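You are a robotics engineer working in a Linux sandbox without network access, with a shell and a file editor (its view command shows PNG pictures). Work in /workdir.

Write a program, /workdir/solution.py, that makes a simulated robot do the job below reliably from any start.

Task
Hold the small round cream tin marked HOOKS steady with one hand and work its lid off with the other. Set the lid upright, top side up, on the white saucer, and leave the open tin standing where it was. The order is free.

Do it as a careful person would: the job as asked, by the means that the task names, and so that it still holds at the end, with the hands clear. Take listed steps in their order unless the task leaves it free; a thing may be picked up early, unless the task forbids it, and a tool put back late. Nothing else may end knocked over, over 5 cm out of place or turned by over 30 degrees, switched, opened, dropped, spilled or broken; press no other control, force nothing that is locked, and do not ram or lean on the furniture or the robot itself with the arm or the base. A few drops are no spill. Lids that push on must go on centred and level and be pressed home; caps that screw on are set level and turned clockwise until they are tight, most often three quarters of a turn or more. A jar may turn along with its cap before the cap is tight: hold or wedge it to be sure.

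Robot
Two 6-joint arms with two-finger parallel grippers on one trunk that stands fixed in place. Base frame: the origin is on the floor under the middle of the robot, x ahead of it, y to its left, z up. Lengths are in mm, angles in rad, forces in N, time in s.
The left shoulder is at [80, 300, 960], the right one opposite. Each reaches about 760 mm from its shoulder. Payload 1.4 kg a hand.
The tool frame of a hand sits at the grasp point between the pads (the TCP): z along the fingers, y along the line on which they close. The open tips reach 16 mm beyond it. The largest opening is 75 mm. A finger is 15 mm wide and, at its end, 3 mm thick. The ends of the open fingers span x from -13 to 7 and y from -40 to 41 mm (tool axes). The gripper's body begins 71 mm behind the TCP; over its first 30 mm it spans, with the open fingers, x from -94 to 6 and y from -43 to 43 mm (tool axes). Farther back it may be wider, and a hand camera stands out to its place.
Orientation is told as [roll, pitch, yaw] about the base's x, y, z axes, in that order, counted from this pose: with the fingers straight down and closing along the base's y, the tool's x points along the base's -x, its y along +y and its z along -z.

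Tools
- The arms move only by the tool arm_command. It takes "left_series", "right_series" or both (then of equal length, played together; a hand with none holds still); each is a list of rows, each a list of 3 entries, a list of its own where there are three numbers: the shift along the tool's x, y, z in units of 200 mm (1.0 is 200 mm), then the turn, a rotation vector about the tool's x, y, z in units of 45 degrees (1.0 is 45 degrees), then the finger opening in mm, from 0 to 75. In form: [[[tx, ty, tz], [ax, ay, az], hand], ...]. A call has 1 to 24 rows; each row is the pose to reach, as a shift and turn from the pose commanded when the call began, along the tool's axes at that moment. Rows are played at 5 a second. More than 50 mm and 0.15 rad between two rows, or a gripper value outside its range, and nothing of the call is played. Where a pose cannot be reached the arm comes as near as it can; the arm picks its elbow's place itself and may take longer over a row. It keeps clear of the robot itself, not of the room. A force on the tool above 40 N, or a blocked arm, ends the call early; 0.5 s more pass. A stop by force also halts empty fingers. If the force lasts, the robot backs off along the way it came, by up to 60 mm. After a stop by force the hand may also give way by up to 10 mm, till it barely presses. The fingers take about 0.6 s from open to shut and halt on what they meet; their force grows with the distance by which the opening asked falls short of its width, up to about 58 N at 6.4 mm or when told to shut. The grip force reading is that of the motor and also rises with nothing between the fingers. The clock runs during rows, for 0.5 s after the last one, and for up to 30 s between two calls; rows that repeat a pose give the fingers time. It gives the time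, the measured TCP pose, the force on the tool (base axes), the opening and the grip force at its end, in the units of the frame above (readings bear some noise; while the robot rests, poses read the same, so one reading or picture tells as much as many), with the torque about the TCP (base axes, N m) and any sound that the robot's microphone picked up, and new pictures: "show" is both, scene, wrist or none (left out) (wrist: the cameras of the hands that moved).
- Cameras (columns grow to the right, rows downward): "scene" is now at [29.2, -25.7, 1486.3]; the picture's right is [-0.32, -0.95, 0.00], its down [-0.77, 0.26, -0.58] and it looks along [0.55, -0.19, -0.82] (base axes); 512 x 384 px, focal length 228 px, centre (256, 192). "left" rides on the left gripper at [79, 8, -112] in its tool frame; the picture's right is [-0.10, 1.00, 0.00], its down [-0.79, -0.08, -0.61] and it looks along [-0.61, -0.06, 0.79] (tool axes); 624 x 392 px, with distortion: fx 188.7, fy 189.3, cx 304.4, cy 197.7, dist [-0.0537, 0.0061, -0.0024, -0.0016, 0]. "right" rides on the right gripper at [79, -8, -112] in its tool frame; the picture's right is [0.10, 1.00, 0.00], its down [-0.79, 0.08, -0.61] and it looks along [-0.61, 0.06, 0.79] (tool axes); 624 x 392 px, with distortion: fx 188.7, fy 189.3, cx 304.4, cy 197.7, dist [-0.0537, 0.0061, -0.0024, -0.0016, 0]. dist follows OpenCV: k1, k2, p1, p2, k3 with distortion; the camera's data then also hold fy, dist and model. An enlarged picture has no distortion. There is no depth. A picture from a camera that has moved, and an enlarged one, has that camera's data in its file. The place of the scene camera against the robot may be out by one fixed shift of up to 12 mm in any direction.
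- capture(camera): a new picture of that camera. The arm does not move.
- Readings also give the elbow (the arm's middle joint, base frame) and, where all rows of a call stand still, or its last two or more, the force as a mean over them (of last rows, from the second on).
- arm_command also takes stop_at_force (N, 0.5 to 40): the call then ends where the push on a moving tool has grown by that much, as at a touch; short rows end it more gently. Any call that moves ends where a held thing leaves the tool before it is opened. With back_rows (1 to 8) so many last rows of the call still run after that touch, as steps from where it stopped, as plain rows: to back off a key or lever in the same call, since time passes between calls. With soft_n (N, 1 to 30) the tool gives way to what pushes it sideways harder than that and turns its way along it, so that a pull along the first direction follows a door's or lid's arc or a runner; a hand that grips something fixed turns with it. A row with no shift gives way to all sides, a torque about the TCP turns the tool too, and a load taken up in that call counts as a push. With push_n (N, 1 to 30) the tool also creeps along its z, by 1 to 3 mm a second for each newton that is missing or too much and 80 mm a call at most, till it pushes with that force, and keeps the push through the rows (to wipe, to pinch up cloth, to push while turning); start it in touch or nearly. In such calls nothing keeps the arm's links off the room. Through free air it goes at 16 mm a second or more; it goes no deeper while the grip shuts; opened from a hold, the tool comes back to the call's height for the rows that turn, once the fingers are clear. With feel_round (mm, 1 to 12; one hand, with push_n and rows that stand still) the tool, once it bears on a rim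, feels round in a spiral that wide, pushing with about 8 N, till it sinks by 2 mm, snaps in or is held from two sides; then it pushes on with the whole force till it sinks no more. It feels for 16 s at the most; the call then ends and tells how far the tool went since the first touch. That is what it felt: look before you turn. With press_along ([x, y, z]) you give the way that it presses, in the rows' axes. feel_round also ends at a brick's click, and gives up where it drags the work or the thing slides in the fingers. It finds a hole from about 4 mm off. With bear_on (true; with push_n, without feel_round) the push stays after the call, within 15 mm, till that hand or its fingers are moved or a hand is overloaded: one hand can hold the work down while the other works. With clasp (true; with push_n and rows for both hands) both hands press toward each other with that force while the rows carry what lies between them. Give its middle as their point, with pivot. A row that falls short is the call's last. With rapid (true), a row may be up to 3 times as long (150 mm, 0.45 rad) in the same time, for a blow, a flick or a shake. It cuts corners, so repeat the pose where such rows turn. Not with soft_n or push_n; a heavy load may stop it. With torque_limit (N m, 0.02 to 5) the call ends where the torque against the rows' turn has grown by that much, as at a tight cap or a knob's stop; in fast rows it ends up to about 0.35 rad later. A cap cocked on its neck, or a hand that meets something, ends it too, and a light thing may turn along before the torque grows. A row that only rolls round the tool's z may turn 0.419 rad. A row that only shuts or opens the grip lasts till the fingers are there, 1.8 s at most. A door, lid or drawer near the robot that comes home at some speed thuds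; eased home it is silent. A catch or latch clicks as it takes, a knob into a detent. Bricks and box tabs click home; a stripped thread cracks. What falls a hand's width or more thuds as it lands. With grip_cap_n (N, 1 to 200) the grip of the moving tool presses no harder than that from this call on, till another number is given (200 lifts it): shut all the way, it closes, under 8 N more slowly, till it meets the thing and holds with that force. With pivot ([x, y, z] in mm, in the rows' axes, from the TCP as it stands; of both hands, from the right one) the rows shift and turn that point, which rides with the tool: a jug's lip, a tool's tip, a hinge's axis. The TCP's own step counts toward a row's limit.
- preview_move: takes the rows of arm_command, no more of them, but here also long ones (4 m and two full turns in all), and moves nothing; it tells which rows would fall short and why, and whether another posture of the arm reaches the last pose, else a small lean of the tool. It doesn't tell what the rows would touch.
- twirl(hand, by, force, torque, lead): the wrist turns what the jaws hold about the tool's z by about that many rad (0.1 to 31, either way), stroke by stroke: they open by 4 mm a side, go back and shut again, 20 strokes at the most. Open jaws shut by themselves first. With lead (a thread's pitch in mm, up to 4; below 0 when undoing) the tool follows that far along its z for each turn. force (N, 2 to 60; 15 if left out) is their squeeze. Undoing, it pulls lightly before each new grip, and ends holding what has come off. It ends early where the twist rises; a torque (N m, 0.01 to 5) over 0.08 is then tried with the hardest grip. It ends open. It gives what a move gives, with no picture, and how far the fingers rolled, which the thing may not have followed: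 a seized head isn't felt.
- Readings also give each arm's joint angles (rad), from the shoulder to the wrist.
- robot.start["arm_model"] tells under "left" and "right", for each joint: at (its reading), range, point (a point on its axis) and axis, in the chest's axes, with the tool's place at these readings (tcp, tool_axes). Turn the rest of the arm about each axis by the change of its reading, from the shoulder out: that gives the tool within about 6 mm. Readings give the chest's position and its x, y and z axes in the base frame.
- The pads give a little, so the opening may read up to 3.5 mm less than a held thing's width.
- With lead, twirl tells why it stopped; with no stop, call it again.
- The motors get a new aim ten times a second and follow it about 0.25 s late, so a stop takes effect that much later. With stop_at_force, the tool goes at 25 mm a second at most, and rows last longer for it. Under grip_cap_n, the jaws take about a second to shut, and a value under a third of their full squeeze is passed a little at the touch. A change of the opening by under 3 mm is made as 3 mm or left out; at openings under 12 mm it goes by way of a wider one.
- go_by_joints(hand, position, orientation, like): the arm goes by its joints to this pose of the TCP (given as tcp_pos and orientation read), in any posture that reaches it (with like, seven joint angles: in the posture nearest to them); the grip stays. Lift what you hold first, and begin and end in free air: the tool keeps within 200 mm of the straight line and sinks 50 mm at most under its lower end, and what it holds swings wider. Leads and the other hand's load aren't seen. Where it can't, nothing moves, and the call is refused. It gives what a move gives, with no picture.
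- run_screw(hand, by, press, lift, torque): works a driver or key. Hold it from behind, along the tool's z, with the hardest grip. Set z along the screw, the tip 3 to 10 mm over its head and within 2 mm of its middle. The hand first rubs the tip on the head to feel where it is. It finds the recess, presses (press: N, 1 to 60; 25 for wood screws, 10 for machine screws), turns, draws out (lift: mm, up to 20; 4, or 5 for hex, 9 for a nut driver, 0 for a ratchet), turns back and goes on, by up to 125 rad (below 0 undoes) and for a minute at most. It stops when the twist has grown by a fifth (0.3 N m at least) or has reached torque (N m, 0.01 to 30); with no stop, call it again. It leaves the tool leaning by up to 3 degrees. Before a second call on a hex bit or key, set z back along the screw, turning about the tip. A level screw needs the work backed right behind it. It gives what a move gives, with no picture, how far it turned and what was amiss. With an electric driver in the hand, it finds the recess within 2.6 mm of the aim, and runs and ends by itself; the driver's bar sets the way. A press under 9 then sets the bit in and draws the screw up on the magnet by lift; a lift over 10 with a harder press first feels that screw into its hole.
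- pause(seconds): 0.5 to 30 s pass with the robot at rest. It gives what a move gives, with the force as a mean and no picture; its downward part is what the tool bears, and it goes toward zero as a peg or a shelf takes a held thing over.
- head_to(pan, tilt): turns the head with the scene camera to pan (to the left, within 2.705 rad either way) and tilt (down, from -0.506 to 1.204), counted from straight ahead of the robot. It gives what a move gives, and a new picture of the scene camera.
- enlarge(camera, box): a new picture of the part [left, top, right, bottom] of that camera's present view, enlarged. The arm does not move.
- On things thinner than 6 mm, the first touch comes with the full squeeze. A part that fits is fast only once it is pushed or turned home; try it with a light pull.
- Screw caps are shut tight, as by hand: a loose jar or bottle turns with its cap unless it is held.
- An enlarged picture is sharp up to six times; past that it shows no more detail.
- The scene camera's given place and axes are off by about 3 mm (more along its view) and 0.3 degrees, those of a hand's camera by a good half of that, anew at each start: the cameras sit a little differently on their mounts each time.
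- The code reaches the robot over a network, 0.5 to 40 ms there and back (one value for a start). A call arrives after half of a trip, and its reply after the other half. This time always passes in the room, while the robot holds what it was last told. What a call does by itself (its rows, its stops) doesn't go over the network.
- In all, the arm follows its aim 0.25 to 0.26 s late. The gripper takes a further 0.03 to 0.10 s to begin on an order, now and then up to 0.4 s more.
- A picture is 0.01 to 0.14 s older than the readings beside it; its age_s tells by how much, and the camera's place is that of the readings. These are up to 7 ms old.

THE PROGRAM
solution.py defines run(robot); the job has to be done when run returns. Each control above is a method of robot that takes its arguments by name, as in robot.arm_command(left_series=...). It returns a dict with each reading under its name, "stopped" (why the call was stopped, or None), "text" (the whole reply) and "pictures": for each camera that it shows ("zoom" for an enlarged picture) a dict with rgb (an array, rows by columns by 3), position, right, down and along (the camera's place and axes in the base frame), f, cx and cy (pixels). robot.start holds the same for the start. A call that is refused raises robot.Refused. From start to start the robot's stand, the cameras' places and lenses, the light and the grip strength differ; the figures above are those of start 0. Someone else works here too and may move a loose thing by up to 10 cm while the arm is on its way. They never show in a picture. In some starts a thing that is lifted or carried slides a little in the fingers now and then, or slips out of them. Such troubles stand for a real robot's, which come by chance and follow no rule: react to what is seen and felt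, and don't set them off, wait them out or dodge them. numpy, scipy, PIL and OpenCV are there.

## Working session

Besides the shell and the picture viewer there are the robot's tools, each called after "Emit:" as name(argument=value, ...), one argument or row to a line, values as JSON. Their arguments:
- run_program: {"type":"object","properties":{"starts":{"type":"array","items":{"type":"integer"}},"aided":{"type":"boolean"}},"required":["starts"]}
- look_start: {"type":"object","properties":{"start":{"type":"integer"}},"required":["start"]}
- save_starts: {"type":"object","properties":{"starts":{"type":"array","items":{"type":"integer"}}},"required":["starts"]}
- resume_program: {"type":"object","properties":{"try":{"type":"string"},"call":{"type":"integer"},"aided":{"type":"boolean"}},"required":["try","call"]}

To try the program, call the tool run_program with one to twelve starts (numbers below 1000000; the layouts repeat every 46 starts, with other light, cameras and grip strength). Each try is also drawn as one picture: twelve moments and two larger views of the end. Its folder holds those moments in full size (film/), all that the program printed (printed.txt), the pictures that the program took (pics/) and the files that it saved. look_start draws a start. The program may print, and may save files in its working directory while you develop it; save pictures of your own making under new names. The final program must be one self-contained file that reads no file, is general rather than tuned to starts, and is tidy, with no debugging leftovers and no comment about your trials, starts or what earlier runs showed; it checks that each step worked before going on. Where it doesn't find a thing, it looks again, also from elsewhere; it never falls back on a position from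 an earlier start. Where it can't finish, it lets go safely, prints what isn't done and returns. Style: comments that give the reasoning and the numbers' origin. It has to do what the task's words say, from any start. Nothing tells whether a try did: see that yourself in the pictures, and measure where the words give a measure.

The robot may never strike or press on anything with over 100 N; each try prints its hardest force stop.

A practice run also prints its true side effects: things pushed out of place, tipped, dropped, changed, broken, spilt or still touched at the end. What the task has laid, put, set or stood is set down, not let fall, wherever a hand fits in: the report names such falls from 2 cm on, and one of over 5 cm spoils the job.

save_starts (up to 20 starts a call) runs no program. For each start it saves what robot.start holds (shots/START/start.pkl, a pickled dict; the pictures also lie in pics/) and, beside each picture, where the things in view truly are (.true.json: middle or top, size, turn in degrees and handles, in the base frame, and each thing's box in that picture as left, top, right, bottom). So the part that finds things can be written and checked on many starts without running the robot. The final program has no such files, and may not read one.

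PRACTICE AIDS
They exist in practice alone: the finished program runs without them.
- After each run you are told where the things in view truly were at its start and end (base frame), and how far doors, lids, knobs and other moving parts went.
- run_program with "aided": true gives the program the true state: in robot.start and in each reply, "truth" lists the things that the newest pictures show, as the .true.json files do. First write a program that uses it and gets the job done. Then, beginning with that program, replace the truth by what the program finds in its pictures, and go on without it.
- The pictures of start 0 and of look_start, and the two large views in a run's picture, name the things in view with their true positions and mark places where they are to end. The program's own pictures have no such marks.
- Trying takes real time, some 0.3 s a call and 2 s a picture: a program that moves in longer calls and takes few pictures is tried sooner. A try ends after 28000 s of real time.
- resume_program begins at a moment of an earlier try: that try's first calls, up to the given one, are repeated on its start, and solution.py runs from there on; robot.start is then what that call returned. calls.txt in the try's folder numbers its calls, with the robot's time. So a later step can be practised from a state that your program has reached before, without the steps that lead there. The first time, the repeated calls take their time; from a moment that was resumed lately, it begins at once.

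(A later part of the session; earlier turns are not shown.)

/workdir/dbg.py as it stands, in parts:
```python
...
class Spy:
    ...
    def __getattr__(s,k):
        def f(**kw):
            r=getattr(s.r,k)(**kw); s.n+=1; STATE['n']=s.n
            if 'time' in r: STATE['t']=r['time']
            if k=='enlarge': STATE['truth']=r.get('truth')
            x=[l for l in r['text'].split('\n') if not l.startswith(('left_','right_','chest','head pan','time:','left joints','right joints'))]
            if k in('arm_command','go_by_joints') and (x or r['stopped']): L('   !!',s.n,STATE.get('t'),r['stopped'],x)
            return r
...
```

Emit:
run_program(
  starts=[41,42,43,44,45,46,47,48,49,50,51,52],
  aided=true,
)

```text
start 41: the program ran to its end; ended at 168 s after 181 calls; force stops 0; side effects: none; picture: runs/035_start41/film.png
truly, at the start (base frame, mm): tin middle [670.0, -50.0, 886.0], turned -90.0 degrees; pink-rimmed saucer middle [630.0, -250.0, 868.0], turned -90.0 degrees; tin lid middle [670.0, -50.0, 908.0], turned -90.0 degrees; marker pen middle [780.0, -360.0, 869.0], turned -82.0 degrees; contents card middle [805.0, -220.0, 860.0], turned -90.0 degrees; rabbit figurine middle [809.0, 421.0, 910.0], turned 160.0 degrees; wrapped bundle middle [830.0, 300.0, 888.0], turned -80.0 degrees
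truly, at the end (base frame, mm): tin middle [673.0, -47.0, 886.0], turned -90.0 degrees; tin lid middle [620.0, -252.0, 876.0], turned -136.0 degrees; pink-rimmed saucer middle [630.0, -250.0, 868.0], turned -90.0 degrees; rabbit figurine middle [809.0, 421.0, 910.0], turned 160.0 degrees; marker pen middle [780.0, -360.0, 869.0], turned -82.0 degrees; teacup middle [811.0, 531.0, 891.0], turned 110.0 degrees; teacup middle [819.0, 629.0, 891.0], turned -70.0 degrees; hardware pouch middle [850.0, -518.0, 865.0]; wrapped bundle middle [830.0, 300.0, 888.0], turned -80.0 degrees; contents card middle [805.0, -220.0, 860.0], turned -90.0 degrees; packing tape roll middle [890.0, -370.0, 884.0], turned -90.0 degrees
truly, parts that move: parcel scale tare key slides from 0 (shut) to 3 (open) mm: -0 at the start, -0 to -0 on the way, -0 at the end; label dial turns from 0 (shut) to 180 (open) degrees: 0 at the start, 0 to 0 on the way, 0 at the end; label printer print key slides from 0 (shut) to 3 (open) mm: -0 at the start, -0 to -0 on the way, -0 at the end; label printer switch turns from 0 (shut) to 50 (open) degrees: -0 at the start, -0 to -0 on the way, -0 at the end
pull 7 72.3
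done

start 42: the program ran to its end; ended at 167 s after 178 calls; force stops 0; side effects: none; picture: runs/035_start42/film.png
truly, at the start (base frame, mm): tin middle [670.0, -50.0, 886.0], turned -90.0 degrees; pink-rimmed saucer middle [630.0, -250.0, 868.0], turned -90.0 degrees; tin lid middle [670.0, -50.0, 908.0], turned -90.0 degrees; marker pen middle [780.0, -360.0, 869.0], turned -82.0 degrees; contents card middle [805.0, -220.0, 860.0], turned -90.0 degrees; rabbit figurine middle [809.0, 421.0, 910.0], turned 160.0 degrees; wrapped bundle middle [830.0, 300.0, 888.0], turned -80.0 degrees
truly, at the end (base frame, mm): tin middle [674.0, -47.0, 886.0], turned -89.0 degrees; tin lid middle [626.0, -254.0, 875.0], turned -138.0 degrees; pink-rimmed saucer middle [629.0, -251.0, 868.0], turned -89.0 degrees; marker pen middle [780.0, -360.0, 869.0], turned -82.0 degrees; rabbit figurine middle [809.0, 421.0, 910.0], turned 160.0 degrees; teacup middle [811.0, 531.0, 891.0], turned 110.0 degrees; teacup middle [819.0, 629.0, 891.0], turned -70.0 degrees; hardware pouch middle [850.0, -518.0, 865.0]; wrapped bundle middle [830.0, 300.0, 888.0], turned -80.0 degrees; contents card middle [805.0, -220.0, 860.0], turned -90.0 degrees; packing tape roll middle [890.0, -370.0, 884.0], turned -90.0 degrees
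truly, parts that move: parcel scale tare key slides from 0 (shut) to 3 (open) mm: -0 at the start, -0 to -0 on the way, -0 at the end; label dial turns from 0 (shut) to 180 (open) degrees: 0 at the start, 0 to 0 on the way, 0 at the end; label printer print key slides from 0 (shut) to 3 (open) mm: -0 at the start, -0 to -0 on the way, -0 at the end; label printer switch turns from 0 (shut) to 50 (open) degrees: -0 at the start, -0 to -0 on the way, -0 at the end
pull 6 72.0
done

start 43: the program ran to its end; ended at 166 s after 178 calls; force stops 0; side effects: none; picture: runs/035_start43/film.png
truly, at the start (base frame, mm): tin middle [670.0, -50.0, 886.0], turned -90.0 degrees; pink-rimmed saucer middle [630.0, -250.0, 868.0], turned -90.0 degrees; tin lid middle [670.0, -50.0, 908.0], turned -90.0 degrees; marker pen middle [780.0, -360.0, 869.0], turned -82.0 degrees; contents card middle [805.0, -220.0, 860.0], turned -90.0 degrees; rabbit figurine middle [809.0, 421.0, 910.0], turned 160.0 degrees; wrapped bundle middle [830.0, 300.0, 888.0], turned -80.0 degrees
truly, at the end (base frame, mm): tin middle [674.0, -48.0, 886.0], turned -91.0 degrees; tin lid middle [626.0, -252.0, 875.0], turned -136.0 degrees; pink-rimmed saucer middle [630.0, -250.0, 868.0], turned -90.0 degrees; rabbit figurine middle [809.0, 421.0, 910.0], turned 160.0 degrees; marker pen middle [780.0, -360.0, 869.0], turned -82.0 degrees; teacup middle [811.0, 531.0, 891.0], turned 110.0 degrees; teacup middle [819.0, 629.0, 891.0], turned -70.0 degrees; hardware pouch middle [850.0, -518.0, 865.0]; wrapped bundle middle [830.0, 300.0, 888.0], turned -80.0 degrees; contents card middle [805.0, -220.0, 860.0], turned -90.0 degrees; packing tape roll middle [890.0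, -370.0, 884.0], turned -90.0 degrees
truly, parts that move: parcel scale tare key slides from 0 (shut) to 3 (open) mm: -0 at the start, -0 to -0 on the way, -0 at the end; label dial turns from 0 (shut) to 180 (open) degrees: 0 at the start, 0 to 0 on the way, 0 at the end; label printer print key slides from 0 (shut) to 3 (open) mm: -0 at the start, -0 to -0 on the way, -0 at the end; label printer switch turns from 0 (shut) to 50 (open) degrees: -0 at the start, -0 to -0 on the way, -0 at the end
pull 7 72.2
done

start 44: the program ran to its end; ended at 170 s after 179 calls; force stops 0; side effects: none; picture: runs/035_start44/film.png
truly, at the start (base frame, mm): tin middle [670.0, -50.0, 886.0], turned -90.0 degrees; pink-rimmed saucer middle [630.0, -250.0, 868.0], turned -90.0 degrees; tin lid middle [670.0, -50.0, 908.0], turned -90.0 degrees; marker pen middle [780.0, -360.0, 869.0], turned -82.0 degrees; contents card middle [805.0, -220.0, 860.0], turned -90.0 degrees; rabbit figurine middle [809.0, 421.0, 910.0], turned 160.0 degrees; wrapped bundle middle [830.0, 300.0, 888.0], turned -80.0 degrees
truly, at the end (base frame, mm): tin middle [675.0, -51.0, 886.0], turned -89.0 degrees; tin lid middle [623.0, -249.0, 875.0], turned -133.0 degrees; pink-rimmed saucer middle [630.0, -250.0, 868.0], turned -90.0 degrees; rabbit figurine middle [809.0, 421.0, 910.0], turned 160.0 degrees; marker pen middle [780.0, -360.0, 869.0], turned -82.0 degrees; teacup middle [811.0, 531.0, 891.0], turned 110.0 degrees; teacup middle [819.0, 629.0, 891.0], turned -70.0 degrees; hardware pouch middle [850.0, -518.0, 865.0]; wrapped bundle middle [830.0, 300.0, 888.0], turned -80.0 degrees; contents card middle [805.0, -220.0, 860.0], turned -90.0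 degrees; packing tape roll middle [890.0, -370.0, 884.0], turned -90.0 degrees
truly, parts that move: parcel scale tare key slides from 0 (shut) to 3 (open) mm: -0 at the start, -0 to -0 on the way, -0 at the end; label dial turns from 0 (shut) to 180 (open) degrees: 0 at the start, 0 to 0 on the way, 0 at the end; label printer print key slides from 0 (shut) to 3 (open) mm: -0 at the start, -0 to -0 on the way, -0 at the end; label printer switch turns from 0 (shut) to 50 (open) degrees: -0 at the start, -0 to -0 on the way, -0 at the end
pull 8 71.6
done

start 45: the program ran to its end; ended at 176 s after 193 calls; force stops 0; side effects: none; picture: runs/035_start45/film.png
truly, at the start (base frame, mm): tin middle [670.0, -50.0, 886.0], turned -90.0 degrees; pink-rimmed saucer middle [630.0, -250.0, 868.0], turned -90.0 degrees; tin lid middle [670.0, -50.0, 908.0], turned -90.0 degrees; marker pen middle [780.0, -360.0, 869.0], turned -82.0 degrees; contents card middle [805.0, -220.0, 860.0], turned -90.0 degrees; rabbit figurine middle [809.0, 421.0, 910.0], turned 160.0 degrees; wrapped bundle middle [830.0, 300.0, 888.0], turned -80.0 degrees
truly, at the end (base frame, mm): tin middle [675.0, -49.0, 886.0], turned -90.0 degrees; tin lid middle [628.0, -250.0, 874.0], turned -135.0 degrees; pink-rimmed saucer middle [630.0, -250.0, 868.0], turned -90.0 degrees; rabbit figurine middle [809.0, 421.0, 910.0], turned 160.0 degrees; marker pen middle [780.0, -360.0, 869.0], turned -82.0 degrees; teacup middle [811.0, 531.0, 891.0], turned 110.0 degrees; teacup middle [819.0, 629.0, 891.0], turned -70.0 degrees; hardware pouch middle [850.0, -518.0, 865.0]; wrapped bundle middle [830.0, 300.0, 888.0], turned -80.0 degrees; contents card middle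 [805.0, -220.0, 860.0], turned -90.0 degrees; packing tape roll middle [890.0, -370.0, 884.0], turned -90.0 degrees
truly, parts that move: parcel scale tare key slides from 0 (shut) to 3 (open) mm: -0 at the start, -0 to -0 on the way, -0 at the end; label dial turns from 0 (shut) to 180 (open) degrees: 0 at the start, 0 to 0 on the way, 0 at the end; label printer print key slides from 0 (shut) to 3 (open) mm: -0 at the start, -0 to -0 on the way, -0 at the end; label printer switch turns from 0 (shut) to 50 (open) degrees: -0 at the start, -0 to -0 on the way, -0 at the end
pull 15 69.3
done

start 46: the program ran to its end; ended at 482 s after 531 calls; force stops 0; side effects: none; picture: runs/035_start46/film.png
truly, at the start (base frame, mm): tin middle [670.0, 0.0, 886.0], turned -90.0 degrees; pink-rimmed saucer middle [630.0, -200.0, 868.0], turned -90.0 degrees; marker pen middle [780.0, -310.0, 869.0], turned -82.0 degrees; tin lid middle [670.0, 0.0, 908.0], turned -90.0 degrees; contents card middle [805.0, -170.0, 860.0], turned -90.0 degrees; wrapped bundle middle [830.0, 350.0, 888.0], turned -80.0 degrees; rabbit figurine middle [809.0, 471.0, 910.0], turned 160.0 degrees
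truly, at the end (base frame, mm): tin middle [554.0, 11.0, 886.0], turned -70.0 degrees; tin lid middle [534.0, -78.0, 866.0], turned 50.0 degrees; pink-rimmed saucer middle [630.0, -200.0, 868.0], turned -90.0 degrees; rubber stamp middle [790.0, -20.0, 898.0], turned -90.0 degrees; small parcel middle [832.0, 160.0, 905.0], turned -90.0 degrees; contents card middle [805.0, -170.0, 860.0], turned -90.0 degrees; marker pen middle [780.0, -310.0, 869.0], turned -82.0 degrees; ink pad middle [875.0, -30.0, 866.0], turned -90.0 degrees; wrapped bundle middle [830.0, 350.0, 888.0], turned -80.0 degrees; parcel scale tare key middle [960.0, 90.0, 895.0], slid to -0.0 (shut 0.0, open 3.0); packing tape roll middle [890.0, -320.0, 884.0], turned -90.0 degrees; rabbit figurine middle [809.0, 471.0, 910.0], turned 160.0 degrees
truly, parts that move: parcel scale tare key slides from 0 (shut) to 3 (open) mm: -0 at the start, -0 to -0 on the way, -0 at the end; label dial turns from 0 (shut) to 180 (open) degrees: 0 at the start, 0 to 0 on the way, 0 at the end; label printer print key slides from 0 (shut) to 3 (open) mm: -0 at the start, -0 to -0 on the way, -0 at the end
setback: a move ended early (stopped in row 1 (right hand): the arm was blocked; the commanded pose is now the measured one)
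setback: a move ended early (stopped in row 1 (right hand): the held thing left the tool; the commanded pose is now the measured one)
setback: a move ended early (stopped in row 2 (right hand): the held thing left the tool; the commanded pose is now the measured one)
setback: a move ended early (stopped in row 1 (right hand): the held thing left the tool; the commanded pose is now the measured one)
setback: a move ended early (stopped in row 1 (right hand): the held thing left the tool; the commanded pose is now the measured one)
pull 7 72.5
setback: a move ended early (stopped in row 6 (right hand): the held thing left the tool; the commanded pose is now the measured one)
not done, or not seen to be done: open the tin, set the lid on the saucer, put the tin back

start 47: the program ran to its end; ended at 232 s after 262 calls; force stops 0; side effects: none; picture: runs/035_start47/film.png
truly, at the start (base frame, mm): tin middle [670.0, -100.0, 886.0], turned -90.0 degrees; pink-rimmed saucer middle [630.0, -300.0, 868.0], turned -90.0 degrees; tin lid middle [670.0, -100.0, 908.0], turned -90.0 degrees; marker pen middle [780.0, -410.0, 869.0], turned -82.0 degrees; contents card middle [805.0, -270.0, 860.0], turned -90.0 degrees; rabbit figurine middle [809.0, 371.0, 910.0], turned 160.0 degrees; rubber stamp middle [790.0, -120.0, 898.0], turned -90.0 degrees; wrapped bundle middle [830.0, 250.0, 888.0], turned -80.0 degrees
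truly, at the end (base frame, mm): tin middle [535.0, 15.0, 886.0], turned -72.0 degrees; tin lid middle [542.0, 31.0, 913.0], turned -105.0 degrees; teacup middle [811.0, 481.0, 891.0], turned 110.0 degrees; rabbit figurine middle [809.0, 371.0, 910.0], turned 160.0 degrees; teacup middle [819.0, 579.0, 891.0], turned -70.0 degrees; pink-rimmed saucer middle [630.0, -300.0, 868.0], turned -90.0 degrees; wrapped bundle middle [830.0, 250.0, 888.0], turned -80.0 degrees
truly, parts that move: parcel scale tare key slides from 0 (shut) to 3 (open) mm: -0 at the start, -0 to -0 on the way, -0 at the end; label dial turns from 0 (shut) to 180 (open) degrees: 0 at the start, 0 to 0 on the way, 0 at the end; label printer print key slides from 0 (shut) to 3 (open) mm: -0 at the start, -0 to -0 on the way, -0 at the end
pull 13 69.6
setback: a move ended early (stopped in row 5 (right hand): the held thing left the tool; the commanded pose is now the measured one)
setback: the tin, its lid or the saucer is not to be seen
setback: the tin, its lid or the saucer is not to be seen
setback: the tin, its lid or the saucer is not to be seen
setback: the tin, its lid or the saucer is not to be seen
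setback: the tin, its lid or the saucer is not to be seen
not done, or not seen to be done: open the tin, set the lid on the saucer, put the tin back

start 48: the program ran to its end; ended at 209 s after 228 calls; force stops 0; side effects: none; picture: runs/035_start48/film.png
truly, at the start (base frame, mm): tin middle [670.0, -50.0, 886.0], turned -90.0 degrees; pink-rimmed saucer middle [630.0, -250.0, 868.0], turned -90.0 degrees; tin lid middle [670.0, -50.0, 908.0], turned -90.0 degrees; marker pen middle [780.0, -360.0, 869.0], turned -82.0 degrees; contents card middle [805.0, -220.0, 860.0], turned -90.0 degrees; rabbit figurine middle [809.0, 421.0, 910.0], turned 160.0 degrees; wrapped bundle middle [830.0, 300.0, 888.0], turned -80.0 degrees
truly, at the end (base frame, mm): tin middle [672.0, -48.0, 886.0], turned -90.0 degrees; tin lid middle [627.0, -250.0, 874.0], turned -134.0 degrees; pink-rimmed saucer middle [629.0, -250.0, 868.0], turned -90.0 degrees; rabbit figurine middle [809.0, 421.0, 910.0], turned 160.0 degrees; marker pen middle [780.0, -360.0, 869.0], turned -82.0 degrees; teacup middle [811.0, 531.0, 891.0], turned 110.0 degrees; teacup middle [819.0, 629.0, 891.0], turned -70.0 degrees; hardware pouch middle [850.0, -518.0, 865.0]; wrapped bundle middle [830.0, 300.0, 888.0], turned -80.0 degrees; contents card middle [805.0, -220.0, 860.0], turned -90.0 degrees; packing tape roll middle [890.0, -370.0, 884.0], turned -90.0 degrees
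truly, parts that move: parcel scale tare key slides from 0 (shut) to 3 (open) mm: -0 at the start, -0 to -0 on the way, -0 at the end; label dial turns from 0 (shut) to 180 (open) degrees: 0 at the start, 0 to 0 on the way, 0 at the end; label printer print key slides from 0 (shut) to 3 (open) mm: -0 at the start, -0 to -0 on the way, -0 at the end; label printer switch turns from 0 (shut) to 50 (open) degrees: -0 at the start, -0 to -0 on the way, -0 at the end
pull 6 71.4
setback: a move ended early (stopped in row 12 (right hand): the held thing left the tool; the commanded pose is now the measured one)
done

start 49: the program ran to its end; ended at 168 s after 175 calls; force stops 0; side effects: none; picture: runs/035_start49/film.png
truly, at the start (base frame, mm): tin middle [670.0, 0.0, 886.0], turned -90.0 degrees; pink-rimmed saucer middle [630.0, -200.0, 868.0], turned -90.0 degrees; marker pen middle [780.0, -310.0, 869.0], turned -82.0 degrees; tin lid middle [670.0, 0.0, 908.0], turned -90.0 degrees; contents card middle [805.0, -170.0, 860.0], turned -90.0 degrees; wrapped bundle middle [830.0, 350.0, 888.0], turned -80.0 degrees; rabbit figurine middle [809.0, 471.0, 910.0], turned 160.0 degrees
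truly, at the end (base frame, mm): tin middle [673.0, 3.0, 886.0], turned -90.0 degrees; tin lid middle [622.0, -199.0, 875.0], turned -128.0 degrees; pink-rimmed saucer middle [630.0, -200.0, 868.0], turned -90.0 degrees; rabbit figurine middle [809.0, 471.0, 910.0], turned 160.0 degrees; teacup middle [811.0, 581.0, 891.0], turned 110.0 degrees; marker pen middle [780.0, -310.0, 869.0], turned -82.0 degrees; wrapped bundle middle [830.0, 350.0, 888.0], turned -80.0 degrees; hardware pouch middle [850.0, -468.0, 865.0]; teacup middle [819.0, 679.0, 891.0], turned -70.0 degrees
truly, parts that move: parcel scale tare key slides from 0 (shut) to 3 (open) mm: -0 at the start, -0 to -0 on the way, -0 at the end; label dial turns from 0 (shut) to 180 (open) degrees: 0 at the start, 0 to 0 on the way, 0 at the end; label printer print key slides from 0 (shut) to 3 (open) mm: -0 at the start, -0 to -0 on the way, -0 at the end; label printer switch turns from 0 (shut) to 50 (open) degrees: -0 at the start, -0 to -0 on the way, -0 at the end
pull 5 71.6
done

start 50: the program ran to its end; ended at 173 s after 184 calls; force stops 0; side effects: none; picture: runs/035_start50/film.png
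truly, at the start (base frame, mm): tin middle [670.0, -100.0, 886.0], turned -90.0 degrees; pink-rimmed saucer middle [630.0, -300.0, 868.0], turned -90.0 degrees; tin lid middle [670.0, -100.0, 908.0], turned -90.0 degrees; marker pen middle [780.0, -410.0, 869.0], turned -82.0 degrees; contents card middle [805.0, -270.0, 860.0], turned -90.0 degrees; rabbit figurine middle [809.0, 371.0, 910.0], turned 160.0 degrees; rubber stamp middle [790.0, -120.0, 898.0], turned -90.0 degrees; wrapped bundle middle [830.0, 250.0, 888.0], turned -80.0 degrees
truly, at the end (base frame, mm): tin middle [673.0, -98.0, 886.0], turned -91.0 degrees; tin lid middle [627.0, -301.0, 874.0], turned -141.0 degrees; pink-rimmed saucer middle [630.0, -300.0, 868.0], turned -90.0 degrees; marker pen middle [780.0, -410.0, 869.0], turned -82.0 degrees; teacup middle [811.0, 481.0, 891.0], turned 110.0 degrees; rabbit figurine middle [809.0, 371.0, 910.0], turned 160.0 degrees; teacup middle [819.0, 579.0, 891.0], turned -70.0 degrees; hardware pouch middle [850.0, -568.0, 865.0]; contents card middle [805.0, -270.0, 860.0], turned -90.0 degrees; wrapped bundle middle [830.0, 250.0, 888.0], turned -80.0 degrees; packing tape roll middle [890.0, -420.0, 884.0], turned -90.0 degrees
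truly, parts that move: parcel scale tare key slides from 0 (shut) to 3 (open) mm: -0 at the start, -0 to -0 on the way, -0 at the end; label dial turns from 0 (shut) to 180 (open) degrees: 0 at the start, 0 to 0 on the way, 0 at the end; label printer print key slides from 0 (shut) to 3 (open) mm: -0 at the start, -0 to -0 on the way, -0 at the end; label printer switch turns from 0 (shut) to 50 (open) degrees: -0 at the start, -0 to -0 on the way, -0 at the end
pull 7 72.2
done

start 51: the program ran to its end; ended at 161 s after 172 calls; force stops 0; side effects: none; picture: runs/035_start51/film.png
truly, at the start (base frame, mm): tin middle [670.0, -50.0, 886.0], turned -90.0 degrees; pink-rimmed saucer middle [630.0, -250.0, 868.0], turned -90.0 degrees; tin lid middle [670.0, -50.0, 908.0], turned -90.0 degrees; marker pen middle [780.0, -360.0, 869.0], turned -82.0 degrees; contents card middle [805.0, -220.0, 860.0], turned -90.0 degrees; rabbit figurine middle [809.0, 421.0, 910.0], turned 160.0 degrees; wrapped bundle middle [830.0, 300.0, 888.0], turned -80.0 degrees
truly, at the end (base frame, mm): tin middle [674.0, -46.0, 886.0], turned -89.0 degrees; tin lid middle [626.0, -249.0, 874.0], turned -138.0 degrees; pink-rimmed saucer middle [629.0, -249.0, 868.0], turned -91.0 degrees; marker pen middle [780.0, -360.0, 869.0], turned -82.0 degrees; rabbit figurine middle [809.0, 421.0, 910.0], turned 160.0 degrees; teacup middle [811.0, 531.0, 891.0], turned 110.0 degrees; teacup middle [819.0, 629.0, 891.0], turned -70.0 degrees; hardware pouch middle [850.0, -518.0, 865.0]; wrapped bundle middle [830.0, 300.0, 888.0], turned -80.0 degrees; contents card middle [805.0, -220.0, 860.0], turned -90.0 degrees; packing tape roll middle [890.0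, -370.0, 884.0], turned -90.0 degrees
truly, parts that move: parcel scale tare key slides from 0 (shut) to 3 (open) mm: -0 at the start, -0 to -0 on the way, -0 at the end; label dial turns from 0 (shut) to 180 (open) degrees: 0 at the start, 0 to 0 on the way, 0 at the end; label printer print key slides from 0 (shut) to 3 (open) mm: -0 at the start, -0 to -0 on the way, -0 at the end; label printer switch turns from 0 (shut) to 50 (open) degrees: -0 at the start, -0 to -0 on the way, -0 at the end
pull 7 71.0
done

start 52: the program ran to its end; ended at 166 s after 176 calls; force stops 0; side effects: none; picture: runs/035_start52/film.png
truly, at the start (base frame, mm): tin middle [670.0, 0.0, 886.0], turned -90.0 degrees; pink-rimmed saucer middle [630.0, -200.0, 868.0], turned -90.0 degrees; marker pen middle [780.0, -310.0, 869.0], turned -82.0 degrees; tin lid middle [670.0, 0.0, 908.0], turned -90.0 degrees; contents card middle [805.0, -170.0, 860.0], turned -90.0 degrees; wrapped bundle middle [830.0, 350.0, 888.0], turned -80.0 degrees; rabbit figurine middle [809.0, 471.0, 910.0], turned 160.0 degrees
truly, at the end (base frame, mm): tin middle [674.0, 7.0, 886.0], turned -89.0 degrees; tin lid middle [626.0, -200.0, 875.0], turned -130.0 degrees; pink-rimmed saucer middle [630.0, -200.0, 868.0], turned -90.0 degrees; rabbit figurine middle [809.0, 471.0, 910.0], turned 160.0 degrees; marker pen middle [780.0, -310.0, 869.0], turned -82.0 degrees; teacup middle [811.0, 581.0, 891.0], turned 110.0 degrees; wrapped bundle middle [830.0, 350.0, 888.0], turned -80.0 degrees; hardware pouch middle [850.0, -468.0, 865.0]; teacup middle [819.0, 679.0, 891.0], turned -70.0 degrees
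truly, parts that move: label dial turns from 0 (shut) to 180 (open) degrees: 0 at the start, 0 to 0 on the way, 0 at the end; label printer print key slides from 0 (shut) to 3 (open) mm: -0 at the start, -0 to -0 on the way, -0 at the end; label printer switch turns from 0 (shut) to 50 (open) degrees: -0 at the start, -0 to -0 on the way, -0 at the end; parcel scale tare key slides from 0 (shut) to 3 (open) mm: -0 at the start, -0 to -0 on the way, -0 at the end
pull 8 71.7
done
```

```bash
cd /workdir && wc -l runs/035_start46/log.txt; grep -n "^[A-Z]\|xx\|!!\|SQ\|CLOSE\|held" runs/035_start46/log.txt | grep -v "^[0-9]*:PARK" | cut -c1-150 | sed -n 1,110p
```

```text
769 runs/035_start46/log.txt
8:  look 11 scene #1 CLOSED_TIN [674.1  -0.2 857.4] ax[0.1 0.1] q=0.89 sc=0.74  | tin[670.   0. 886.]y-90t0 saucer[ 630. -200.  868.]y-90t0
9:FETCH_TIN 11 6.6 []
10:TAKE 11 6.6 [26]
12:  look 14 right #2 CLOSED_TIN [675.4  -4.9 853.8] ax[0.1 2.7] q=0.88 sc=0.70 s=85.5 side=-6.1 h=112.3 th=34.9 roll=2.6 w=75.0 | tin[670.   0. 886.]
14:  look 17 right #3 CLOSED_TIN [674.9  -1.6 853.6] ax[-0.1  2.9] q=0.91 sc=0.69 s=61.9 side=4.2 h=74.7 th=29.0 roll=-0.0 w=75.0 | tin[670.   0. 886.
17:  look 20 right #4 CLOSED_TIN [674.8   1.2 855.8] ax[-0.1  2.7] q=0.83 sc=0.51 s=30.3 side=1.8 h=50.5 th=28.7 roll=-0.2 w=75.0 | tin[670.   0. 886.
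18:  look 23 right #5 CLOSED_TIN [674.2   0.9 855.4] ax[-0.1  2.7] q=0.82 sc=0.57 s=15.5 side=0.2 h=47.8 th=29.2 roll=-0.1 w=75.0 | tin[670.   0. 886.
19:  look 27 right #6 CLOSED_TIN [674.8  -0.1 855.6] ax[-0.   2.8] q=0.70 sc=0.60 s=9.9 side=-0.2 h=47.3 th=28.8 roll=0.2 w=75.0 | tin[670.   0. 886.]
20:  CLOSE az=25.2 n=7 s=9.9 side=-0.2 h=47.3 th=28.8 roll=0.2 w=75.0
23:  SQ right CLOSED_TIN 72.1 72.1
24:  look 30 right #7 CLOSED_TIN [675.5   0.3 855.7] ax[-0.1  2.8] q=0.68 sc=0.56 s=10.7 side=0.1 h=46.9 th=29.0 roll=0.2 w=72.1 | tin[671.   1. 886.]
25:  held right az=25 s=10.7 side=0.1 h=46.9 th=29.0 roll=0.2 w=72.1
26:CARRY_TO 30 24.1 [25]
28:CARRY_TO 33 27.1 [44]
30:SET_DOWN 35 30.8 [44]
31:CARRY_TO 35 30.8 [44]
33:LOWER 36 32.1 []
42:  look 48 right #8 CLOSED_TIN [538.5  18.5 852.3] ax[-0.3  2.6] q=0.96 sc=0.73 s=88.5 side=-1.7 h=113.8 th=28.0 roll=-0.0 w=75.0 | tin[531.  23. 88
46:  look 55 scene #10 CLOSED_TIN [534.7  22.9 857.1] ax[-0.2  0.3] q=0.88 sc=0.70  | tin[531.  23. 886.]y-72t0 saucer[ 630. -200.  868.]y-90t0
47:OPEN_TIN 55 49.2 []
48:TAKE 55 49.2 [-91]
50:  look 58 left #11 CLOSED_TIN [530.8  23.3 849.9] ax[ 4.8 -0.9] q=0.78 sc=0.78 s=83.5 side=-0.5 h=104.8 th=43.3 roll=-6.0 w=75.0 | tin[531.  23. 88
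52:  look 61 left #12 CLOSED_TIN [533.8  21.2 851. ] ax[ 4.4 -1.6] q=0.84 sc=0.74 s=54.1 side=2.6 h=39.2 th=49.5 roll=0.4 w=75.0 | tin[531.  23. 886.]
57:  CLOSE az=-91.0 n=7 s=2.2 side=0.7 h=15.2 th=50.0 roll=0.1 w=75.0
60:  SQ left CLOSED_TIN 64.5 64.5
62:  held left az=-91 s=2.5 side=-0.4 h=14.8 th=50.1 roll=0.0 w=64.5
63:TAKE 75 68.5 [69]
65:  look 78 right #17 CLOSED_TIN [535.5  21.4 852.9] ax[-1.1  1.5] q=0.75 sc=0.69 s=82.4 side=-4.0 h=108.6 th=39.3 roll=2.1 w=75.0 | tin[531.  22. 88
67:  look 81 right #18 CLOSED_TIN [533.6  24.1 853.1] ax[-0.8  1.8] q=0.83 sc=0.69 s=62.2 side=2.5 h=72.9 th=39.5 roll=-0.3 w=75.0 | tin[531.  22. 886
70:  look 84 right #19 CLOSED_TIN [534.2  24.9 854.6] ax[-0.9  1.7] q=0.81 sc=0.73 s=32.5 side=-0.1 h=49.2 th=40.1 roll=0.3 w=75.0 | tin[531.  22. 886
71:  look 87 right #20 CLOSED_TIN [534.2  24.9 855.1] ax[-1.   1.7] q=0.83 sc=0.69 s=17.9 side=-0.9 h=44.6 th=39.9 roll=-0.2 w=75.0 | tin[531.  22. 88
72:  look 91 right #21 CLOSED_TIN [534.4  24.4 855.3] ax[-1.   1.6] q=0.77 sc=0.68 s=10.4 side=0.4 h=44.9 th=40.0 roll=-0.1 w=75.0 | tin[531.  22. 886
73:  CLOSE az=69.8 n=7 s=10.4 side=0.4 h=44.9 th=40.0 roll=-0.1 w=75.0
77:  SQ right CLOSED_TIN 72.0 72.0
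78:  look 95 right #22 CLOSED_TIN [534.2  24.6 855.5] ax[-1.   1.7] q=0.75 sc=0.66 s=10.7 side=1.2 h=44.1 th=40.0 roll=-0.3 w=72.0 | tin[531.  22. 886
79:  held right az=70 s=10.7 side=1.2 h=44.1 th=40.0 roll=-0.3 w=72.0
80:PULL_LID 95 86.4 []
98:   !! 113 100.4 stopped in row 1 (right hand): the arm was blocked; the commanded pose is now the measured one ['stops so far: 1', 'stopped in row 
99:   xx move a move ended early (stopped in row 1 (right hand): the arm was blocked; the commanded pose is now the measured one)
100:   xx pull_lid a move ended early (stopped in row 1 (right hand): the arm was blocked; the commanded pose is now the measured one)
101:   xx open_tin a move ended early (stopped in row 1 (right hand): the arm was blocked; the commanded pose is now the measured one)
102:LET_GO 113 100.4 []
103:LOWER 113 100.4 []
104:   !! 114 101.1 None ['stops so far: 1']
106:   !! 115 101.8 None ['stops so far: 1']
108:   !! 116 102.5 None ['stops so far: 1']
110:   !! 117 103.2 None ['stops so far: 1']
112:   !! 118 104.2 None ['stops so far: 1']
114:   !! 119 104.9 None ['stops so far: 1']
116:   !! 120 105.6 None ['stops so far: 1']
118:RELEASE 120 105.6 []
119:   !! 121 107.1 None ['stops so far: 1']
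120:   !! 122 108.8 None ['stops so far: 1']
122:   !! 123 109.9 None ['stops so far: 1']
123:   !! 124 111.4 None ['stops so far: 1']
124:LOWER 124 111.4 []
125:   !! 125 112.2 None ['stops so far: 1']
127:   !! 126 112.9 None ['stops so far: 1']
129:   !! 127 113.6 None ['stops so far: 1']
131:   !! 128 114.3 None ['stops so far: 1']
133:   !! 129 115.1 None ['stops so far: 1']
135:   !! 130 115.8 None ['stops so far: 1']
137:   !! 131 116.5 None ['stops so far: 1']
139:RELEASE 131 116.5 []
140:   !! 132 118.0 None ['stops so far: 1']
141:   !! 133 120.0 None ['stops so far: 1']
143:   !! 134 121.1 None ['stops so far: 1']
144:   !! 135 122.6 None ['stops so far: 1']
146:   !! 136 123.8 None ['stops so far: 1']
148:   !! 138 126.5 None ['stops so far: 1']
152:  look 145 scene #24 CLOSED_TIN [540.2  24.  857.7] ax[-0.1  0.2] q=0.92 sc=0.73  | tin[537.  24. 886.]y-70t0 saucer[ 630. -200.  868.]y-90t0
153:OPEN_TIN 145 129.1 []
154:TAKE 145 129.1 [-91]
155:   !! 146 132.1 None ['stops so far: 1']
157:  look 148 left #25 CLOSED_TIN [536.5  24.  850.1] ax[ 4.9 -1. ] q=0.79 sc=0.74 s=84.6 side=-1.7 h=103.2 th=43.2 roll=-6.0 w=75.0 | tin[537.  24. 
158:   !! 149 136.6 None ['stops so far: 1']
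159:   !! 150 137.3 None ['stops so far: 1']
161:  look 151 left #26 CLOSED_TIN [539.5  22.  850.8] ax[ 4.5 -1.5] q=0.81 sc=0.75 s=54.8 side=2.5 h=41.4 th=49.6 roll=0.2 w=75.0 | tin[537.  24. 886
162:   !! 152 138.9 None ['stops so far: 1']
163:   !! 153 139.7 None ['stops so far: 1']
166:   !! 155 140.6 None ['stops so far: 1']
167:   !! 156 141.3 None ['stops so far: 1']
169:   !! 158 142.2 None ['stops so far: 1']
170:   !! 159 142.9 None ['stops so far: 1']
171:   !! 160 143.6 None ['stops so far: 1']
173:   !! 162 144.7 None ['stops so far: 1']
175:  CLOSE az=-91.0 n=9 s=2.1 side=-0.6 h=13.5 th=50.0 roll=-0.0 w=75.0
176:   !! 164 147.2 None ['stops so far: 1']
178:   !! 165 148.9 None ['stops so far: 1']
180:  SQ left CLOSED_TIN 64.3 64.3
182:  held left az=-91 s=2.2 side=0.1 h=13.5 th=50.0 roll=0.1 w=64.3
183:TAKE 166 148.9 [69]
184:   !! 167 150.3 None ['stops so far: 1']
186:  look 169 right #32 CLOSED_TIN [540.4  22.5 853.2] ax[-0.5  1.7] q=0.78 sc=0.70 s=81.5 side=-2.5 h=109.4 th=38.8 roll=1.5 w=75.0 | tin[536.  24. 
187:   !! 170 154.0 None ['stops so far: 1']
188:   !! 171 154.7 None ['stops so far: 1']
190:  look 172 right #33 CLOSED_TIN [538.2  25.5 853.5] ax[-0.6  1.8] q=0.85 sc=0.72 s=63.8 side=2.3 h=69.7 th=40.2 roll=0.4 w=75.0 | tin[536.  23. 88
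192:   !! 173 156.3 None ['stops so far: 1']
193:   !! 174 157.1 None ['stops so far: 1']
195:  look 175 right #34 CLOSED_TIN [538.7  26.3 854.9] ax[-0.8  1.6] q=0.83 sc=0.72 s=33.3 side=-0.9 h=46.3 th=40.5 roll=0.5 w=75.0 | tin[536.  23. 8
196:   !! 176 158.1 None ['stops so far: 1']
197:   !! 177 158.8 None ['stops so far: 1']
198:  look 178 right #35 CLOSED_TIN [539.2  25.9 855.3] ax[-0.8  1.6] q=0.84 sc=0.69 s=16.3 side=0.7 h=45.1 th=39.8 roll=-0.2 w=75.0 | tin[536.  23. 8
199:   !! 179 159.7 None ['stops so far: 1']
200:   !! 180 160.4 None ['stops so far: 1']
201:   !! 181 161.1 None ['stops so far: 1']
202:  look 182 right #36 CLOSED_TIN [539.3  25.7 855.8] ax[-0.8  1.6] q=0.78 sc=0.66 s=10.7 side=0.7 h=45.8 th=39.9 roll=0.0 w=75.0 | tin[536.  23. 88
203:  CLOSE az=71.3 n=7 s=10.7 side=0.7 h=45.8 th=39.9 roll=0.0 w=75.0
204:   !! 183 163.2 None ['stops so far: 1']
206:   !! 184 165.0 None ['stops so far: 1']
```

View /workdir/runs/035_start47/film.png

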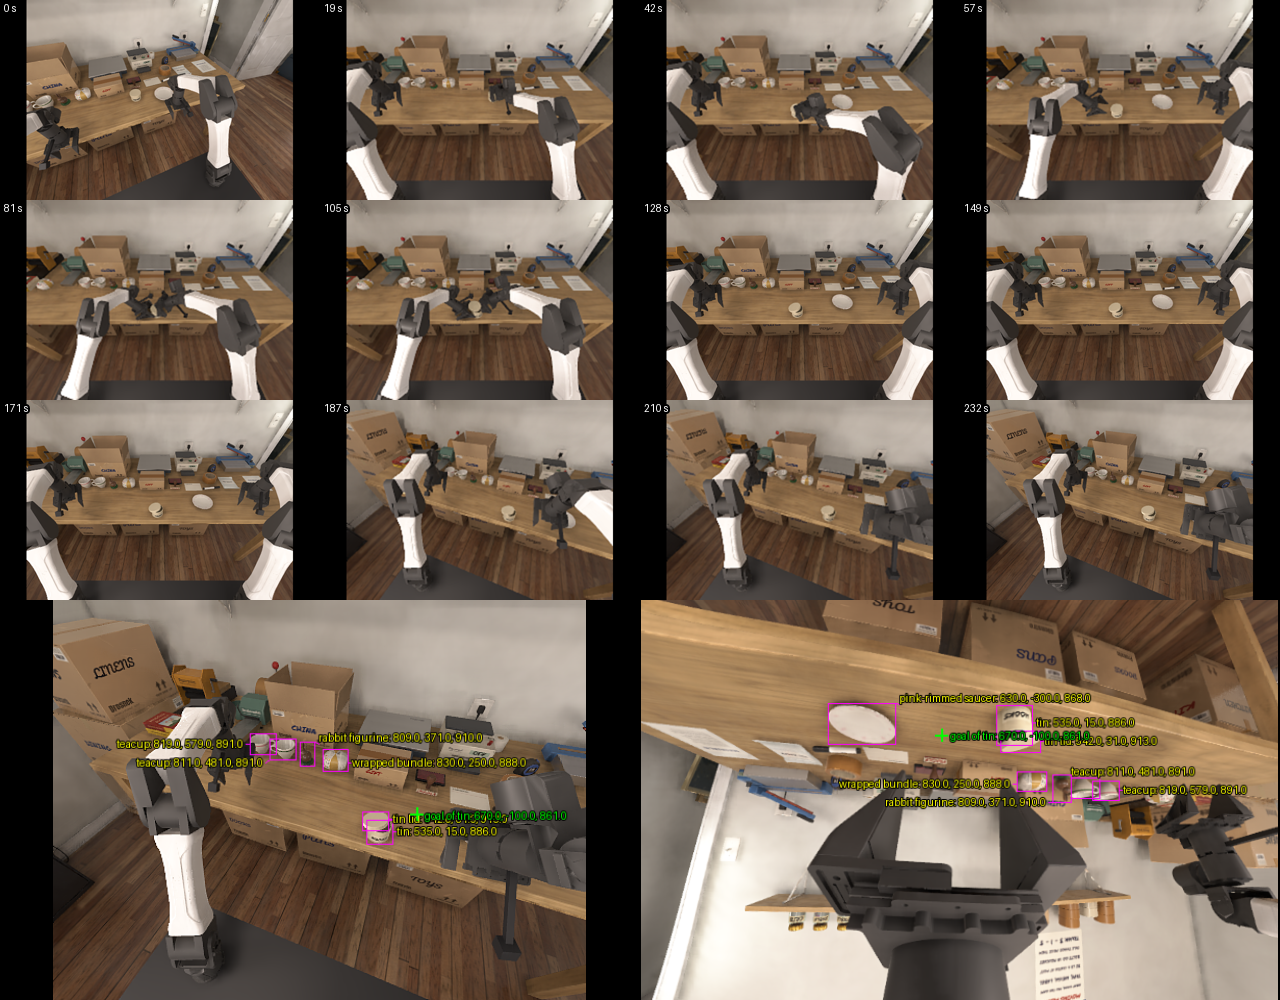

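```bash
cd /workdir && sed -i "s/if not l.startswith(('left_','right_',/if not l.startswith(('stops so far','left_','right_',/" dbg.py && cat > pl.py <<'E'
import sys,re
import numpy as np
L=[l for l in open(f'runs/{sys.argv[1]}/log.txt').read().split('\n') if "None ['stops so far" not in l]
num=lambda s:[float(x) for x in s.split()]
sel=[int(x) for x in sys.argv[2:]]
k=-1
for i,l in enumerate(L):
    if l.startswith('PULL_LID'):
        k+=1
        if sel and k not in sel: continue
        print('---',k,[x.strip() for x in L[max(0,i-32):i] if x.startswith('  held')], [re.findall(r' w=([\d.]+)',x)[-1] for x in L[i-6:i] if x.startswith('  jaws')])
        p0=None
        for m in L[i+1:i+40]:
            if not m.startswith('    mv'):
                if '!!' in m: print(m[:100])
                break
            ps=[np.array(num(x)) for x in re.findall(r' p=\[([^]]*)\]',m)]; pa=[num(x) for x in re.findall(r'p-aim=\[([^]]*)\]',m)]
            F=[num(x) for x in re.findall(r'F=\[([^]]*)\]',m)]; w=re.findall(r' w=([\d.]+) g=([\d.]+)',m)
            if p0 is None: p0=ps
            print(f"L dz{(ps[0]-p0[0])[2]:5.1f} lead{pa[0][2]:4.0f} F{F[0][2]:5.1f} w{w[0][0]} | R d{np.round(ps[1]-p0[1],1)} lead{pa[1][2]:4.0f} F{np.round(F[1])} w{w[1][0]} g{w[1][1]}")
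E
python3 pl.py 035_start46 0 1 5; python3 pl.py 035_start46 | grep -A0 -e "---" -e '!!'
```

```text
--- 0 ['held left az=-91 s=2.5 side=-0.4 h=14.8 th=50.1 roll=0.0 w=64.5', 'held right az=70 s=10.7 side=1.2 h=44.1 th=40.0 roll=-0.3 w=72.0'] ['72.8', '72.5', '72.0']
L dz  0.0 lead  11 F  2.4 w64.5 | R d[0. 0. 0.] lead   2 F[-2. -0. -1.] w72.0 g43.9
L dz  0.1 lead  18 F  3.0 w64.5 | R d[-0.1 -3.4  1.1] lead  -4 F[-9. -4. -3.] w71.5 g34.5
L dz -0.1 lead  24 F  5.6 w64.5 | R d[-1.1 -2.2  1.9] lead -10 F[-3. -2. -3.] w71.4 g34.3
L dz -0.8 lead  31 F  5.0 w64.5 | R d[-0.8 -3.   2.4] lead -17 F[-8. -3. -5.] w71.2 g33.3
L dz -1.2 lead  37 F  9.0 w64.5 | R d[-0.9 -2.8  2.9] lead -23 F[ 4.  1. -4.] w71.2 g32.5
L dz -1.5 lead  44 F  9.9 w64.5 | R d[-1.  -2.7  3.2] lead -30 F[ 6.  1. -5.] w71.2 g33.0
L dz -1.9 lead  51 F 10.0 w64.5 | R d[-0.9 -2.8  3.5] lead -37 F[ 8.  2. -5.] w71.1 g32.2
L dz -2.1 lead  58 F 12.6 w64.5 | R d[-0.6 -2.8  3.7] lead -44 F[ 2.  0. -7.] w71.0 g31.8
L dz -2.4 lead  64 F 14.3 w64.3 | R d[-0.8 -3.3  4.6] lead -50 F[ 1. -2. -8.] w70.5 g29.1
L dz -2.3 lead  71 F 16.3 w64.3 | R d[-1.6 -3.9  6.1] lead -55 F[10.  2. -7.] w70.0 g31.2
L dz -2.5 lead  78 F 16.9 w64.5 | R d[-1.6 -4.1  6. ] lead -62 F[ -6.  -5. -12.] w69.9 g31.2
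L dz -2.6 lead  85 F 19.9 w64.5 | R d[-1.3 -4.1  6.6] lead -69 F[  1.  -3. -10.] w69.8 g30.4
L dz -2.7 lead  92 F 19.7 w64.3 | R d[-0.6 -4.1  7.1] lead -75 F[ -1.  -4. -12.] w69.8 g30.1
L dz -2.8 lead  99 F 22.2 w64.5 | R d[ 0.  -3.9  7.7] lead -82 F[ -2.  -5. -12.] w69.8 g29.5
L dz -2.8 lead 106 F 24.1 w64.5 | R d[ 0.3 -4.5 10.1] lead -86 F[ -8.  -7. -13.] w69.3 g26.8
L dz -3.0 lead 113 F 24.2 w64.5 | R d[ 0.6 -4.6 11.6] lead -92 F[ -5.  -6. -13.] w69.1 g25.5
L dz -3.2 lead 119 F 27.3 w64.5 | R d[ 0.6 -4.1 12.5] lead -98 F[  3.  -3. -13.] w69.0 g25.7
   !! 113 100.4 stopped in row 1 (right hand): the arm was blocked; the commanded pose is now the me
--- 1 ['held left az=-91 s=2.2 side=0.1 h=13.5 th=50.0 roll=0.1 w=64.3', 'held right az=71 s=11.7 side=0.7 h=45.4 th=40.2 roll=0.2 w=71.5'] ['73.2', '72.1', '71.5']
L dz  0.0 lead   4 F  1.4 w64.3 | R d[0. 0. 0.] lead  -1 F[-5. -3. -1.] w71.4 g34.3
L dz -0.4 lead  11 F  5.3 w64.3 | R d[0.  0.  0.4] lead  -8 F[-1. -1. -2.] w71.4 g34.2
L dz -0.1 lead  18 F  6.0 w64.3 | R d[-1.4 -1.8  1.9] lead -13 F[-1. -1. -3.] w70.2 g32.4
L dz -0.3 lead  25 F  6.8 w64.3 | R d[-1.4 -1.6  2.4] lead -20 F[-4. -3. -6.] w70.0 g31.8
L dz -0.5 lead  32 F  7.9 w64.3 | R d[-1.3 -1.8  2.7] lead -26 F[-1. -1. -5.] w70.0 g31.3
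L dz -0.6 lead  39 F 10.0 w64.3 | R d[-1.2 -2.1  3.4] lead -33 F[-1. -2. -5.] w70.0 g32.2
L dz -0.7 lead  46 F 10.5 w64.3 | R d[-0.9 -2.4  4.5] lead -39 F[-2. -1. -6.] w70.0 g30.9
L dz -0.5 lead  53 F 11.1 w64.3 | R d[ 0.8 -3.1  5.6] lead -45 F[ 9.  2. -6.] w69.9 g30.9
L dz -0.6 lead  60 F 11.7 w64.3 | R d[ 1.3 -3.   6.1] lead -51 F[-1. -3. -9.] w69.9 g30.4
L dz -0.8 lead  67 F 13.0 w64.3 | R d[ 1.  -3.   6.4] lead -58 F[ -1.  -3. -10.] w69.9 g30.7
L dz -0.7 lead  74 F 16.7 w64.3 | R d[ 0.6 -2.8  7.1] lead -64 F[ -2.  -3. -11.] w69.8 g29.8
L dz -0.9 lead  81 F 17.2 w64.3 | R d[ 0.3 -2.8  8. ] lead -70 F[  5.  -1. -10.] w69.6 g29.8
L dz -1.5 lead  87 F 17.1 w64.3 | R d[ 0.  -3.3  8.8] lead -76 F[ -1.  -6. -14.] w69.5 g27.9
L dz -1.6 lead  94 F 20.7 w64.3 | R d[-0.2 -3.7 10.7] lead -82 F[ -4.  -6. -14.] w69.1 g27.0
   !! 201 179.3 stopped in row 1 (right hand): the held thing left the tool; the commanded pose is n
--- 5 ['held left az=-91 s=1.6 side=-0.1 h=14.1 th=49.8 roll=0.1 w=64.3', 'held right az=71 s=10.2 side=0.8 h=44.2 th=40.2 roll=-0.0 w=72.6'] ['73.5', '72.9', '72.6']
L dz  0.0 lead   8 F  0.8 w64.3 | R d[0. 0. 0.] lead  -2 F[-6. -3. -2.] w72.6 g55.8
L dz  1.1 lead  16 F  4.5 w64.3 | R d[-0.1 -1.   1.9] lead  -7 F[-10.  -4.  -4.] w72.6 g55.3
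L dz  1.5 lead  23 F  4.0 w64.3 | R d[-0.2 -1.6  3.8] lead -12 F[-4. -3. -4.] w72.6 g55.8
L dz  1.9 lead  31 F  6.1 w64.3 | R d[ 0.4 -2.9  5. ] lead -18 F[ 1.  1. -5.] w72.6 g55.6
L dz  1.2 lead  37 F  8.0 w64.3 | R d[ 0.4 -2.9  5.2] lead -24 F[-6. -2. -8.] w72.5 g55.8
   !! 514 461.7 None ['heard: pop', 'stops so far: 1']
--- 0 ['held left az=-91 s=2.5 side=-0.4 h=14.8 th=50.1 roll=0.0 w=64.5', 'held right az=70 s=10.7 side=1.2 h=44.1 th=40.0 roll=-0.3 w=72.0'] ['72.8', '72.5', '72.0']
--
   !! 113 100.4 stopped in row 1 (right hand): the arm was blocked; the commanded pose is now the me
--- 1 ['held left az=-91 s=2.2 side=0.1 h=13.5 th=50.0 roll=0.1 w=64.3', 'held right az=71 s=11.7 side=0.7 h=45.4 th=40.2 roll=0.2 w=71.5'] ['73.2', '72.1', '71.5']
--
   !! 201 179.3 stopped in row 1 (right hand): the held thing left the tool; the commanded pose is n
--- 2 ['held left az=-91 s=2.1 side=-0.5 h=15.0 th=50.0 roll=-0.2 w=64.5', 'held right az=69 s=13.0 side=1.1 h=44.4 th=40.4 roll=-0.2 w=71.0'] ['72.8', '71.5', '71.0']
--
   !! 282 252.4 stopped in row 2 (right hand): the held thing left the tool; the commanded pose is n
--- 3 ['held left az=-91 s=3.9 side=0.2 h=13.7 th=49.9 roll=0.0 w=64.3', 'held right az=71 s=11.2 side=1.0 h=45.6 th=40.2 roll=-0.4 w=72.1'] ['73.0', '72.6', '72.1']
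--
   !! 364 325.2 stopped in row 1 (right hand): the held thing left the tool; the commanded pose is n
--- 4 ['held left az=-91 s=2.9 side=-0.8 h=13.7 th=49.8 roll=0.1 w=64.6', 'held right az=68 s=12.8 side=0.8 h=44.2 th=40.0 roll=0.0 w=71.0'] ['72.9', '71.4', '71.0']
--
   !! 444 396.7 stopped in row 1 (right hand): the held thing left the tool; the commanded pose is n
--- 5 ['held left az=-91 s=1.6 side=-0.1 h=14.1 th=49.8 roll=0.1 w=64.3', 'held right az=71 s=10.2 side=0.8 h=44.2 th=40.2 roll=-0.0 w=72.6'] ['73.5', '72.9', '72.6']
--
   !! 514 461.7 None ['heard: pop', 'stops so far: 1']
```

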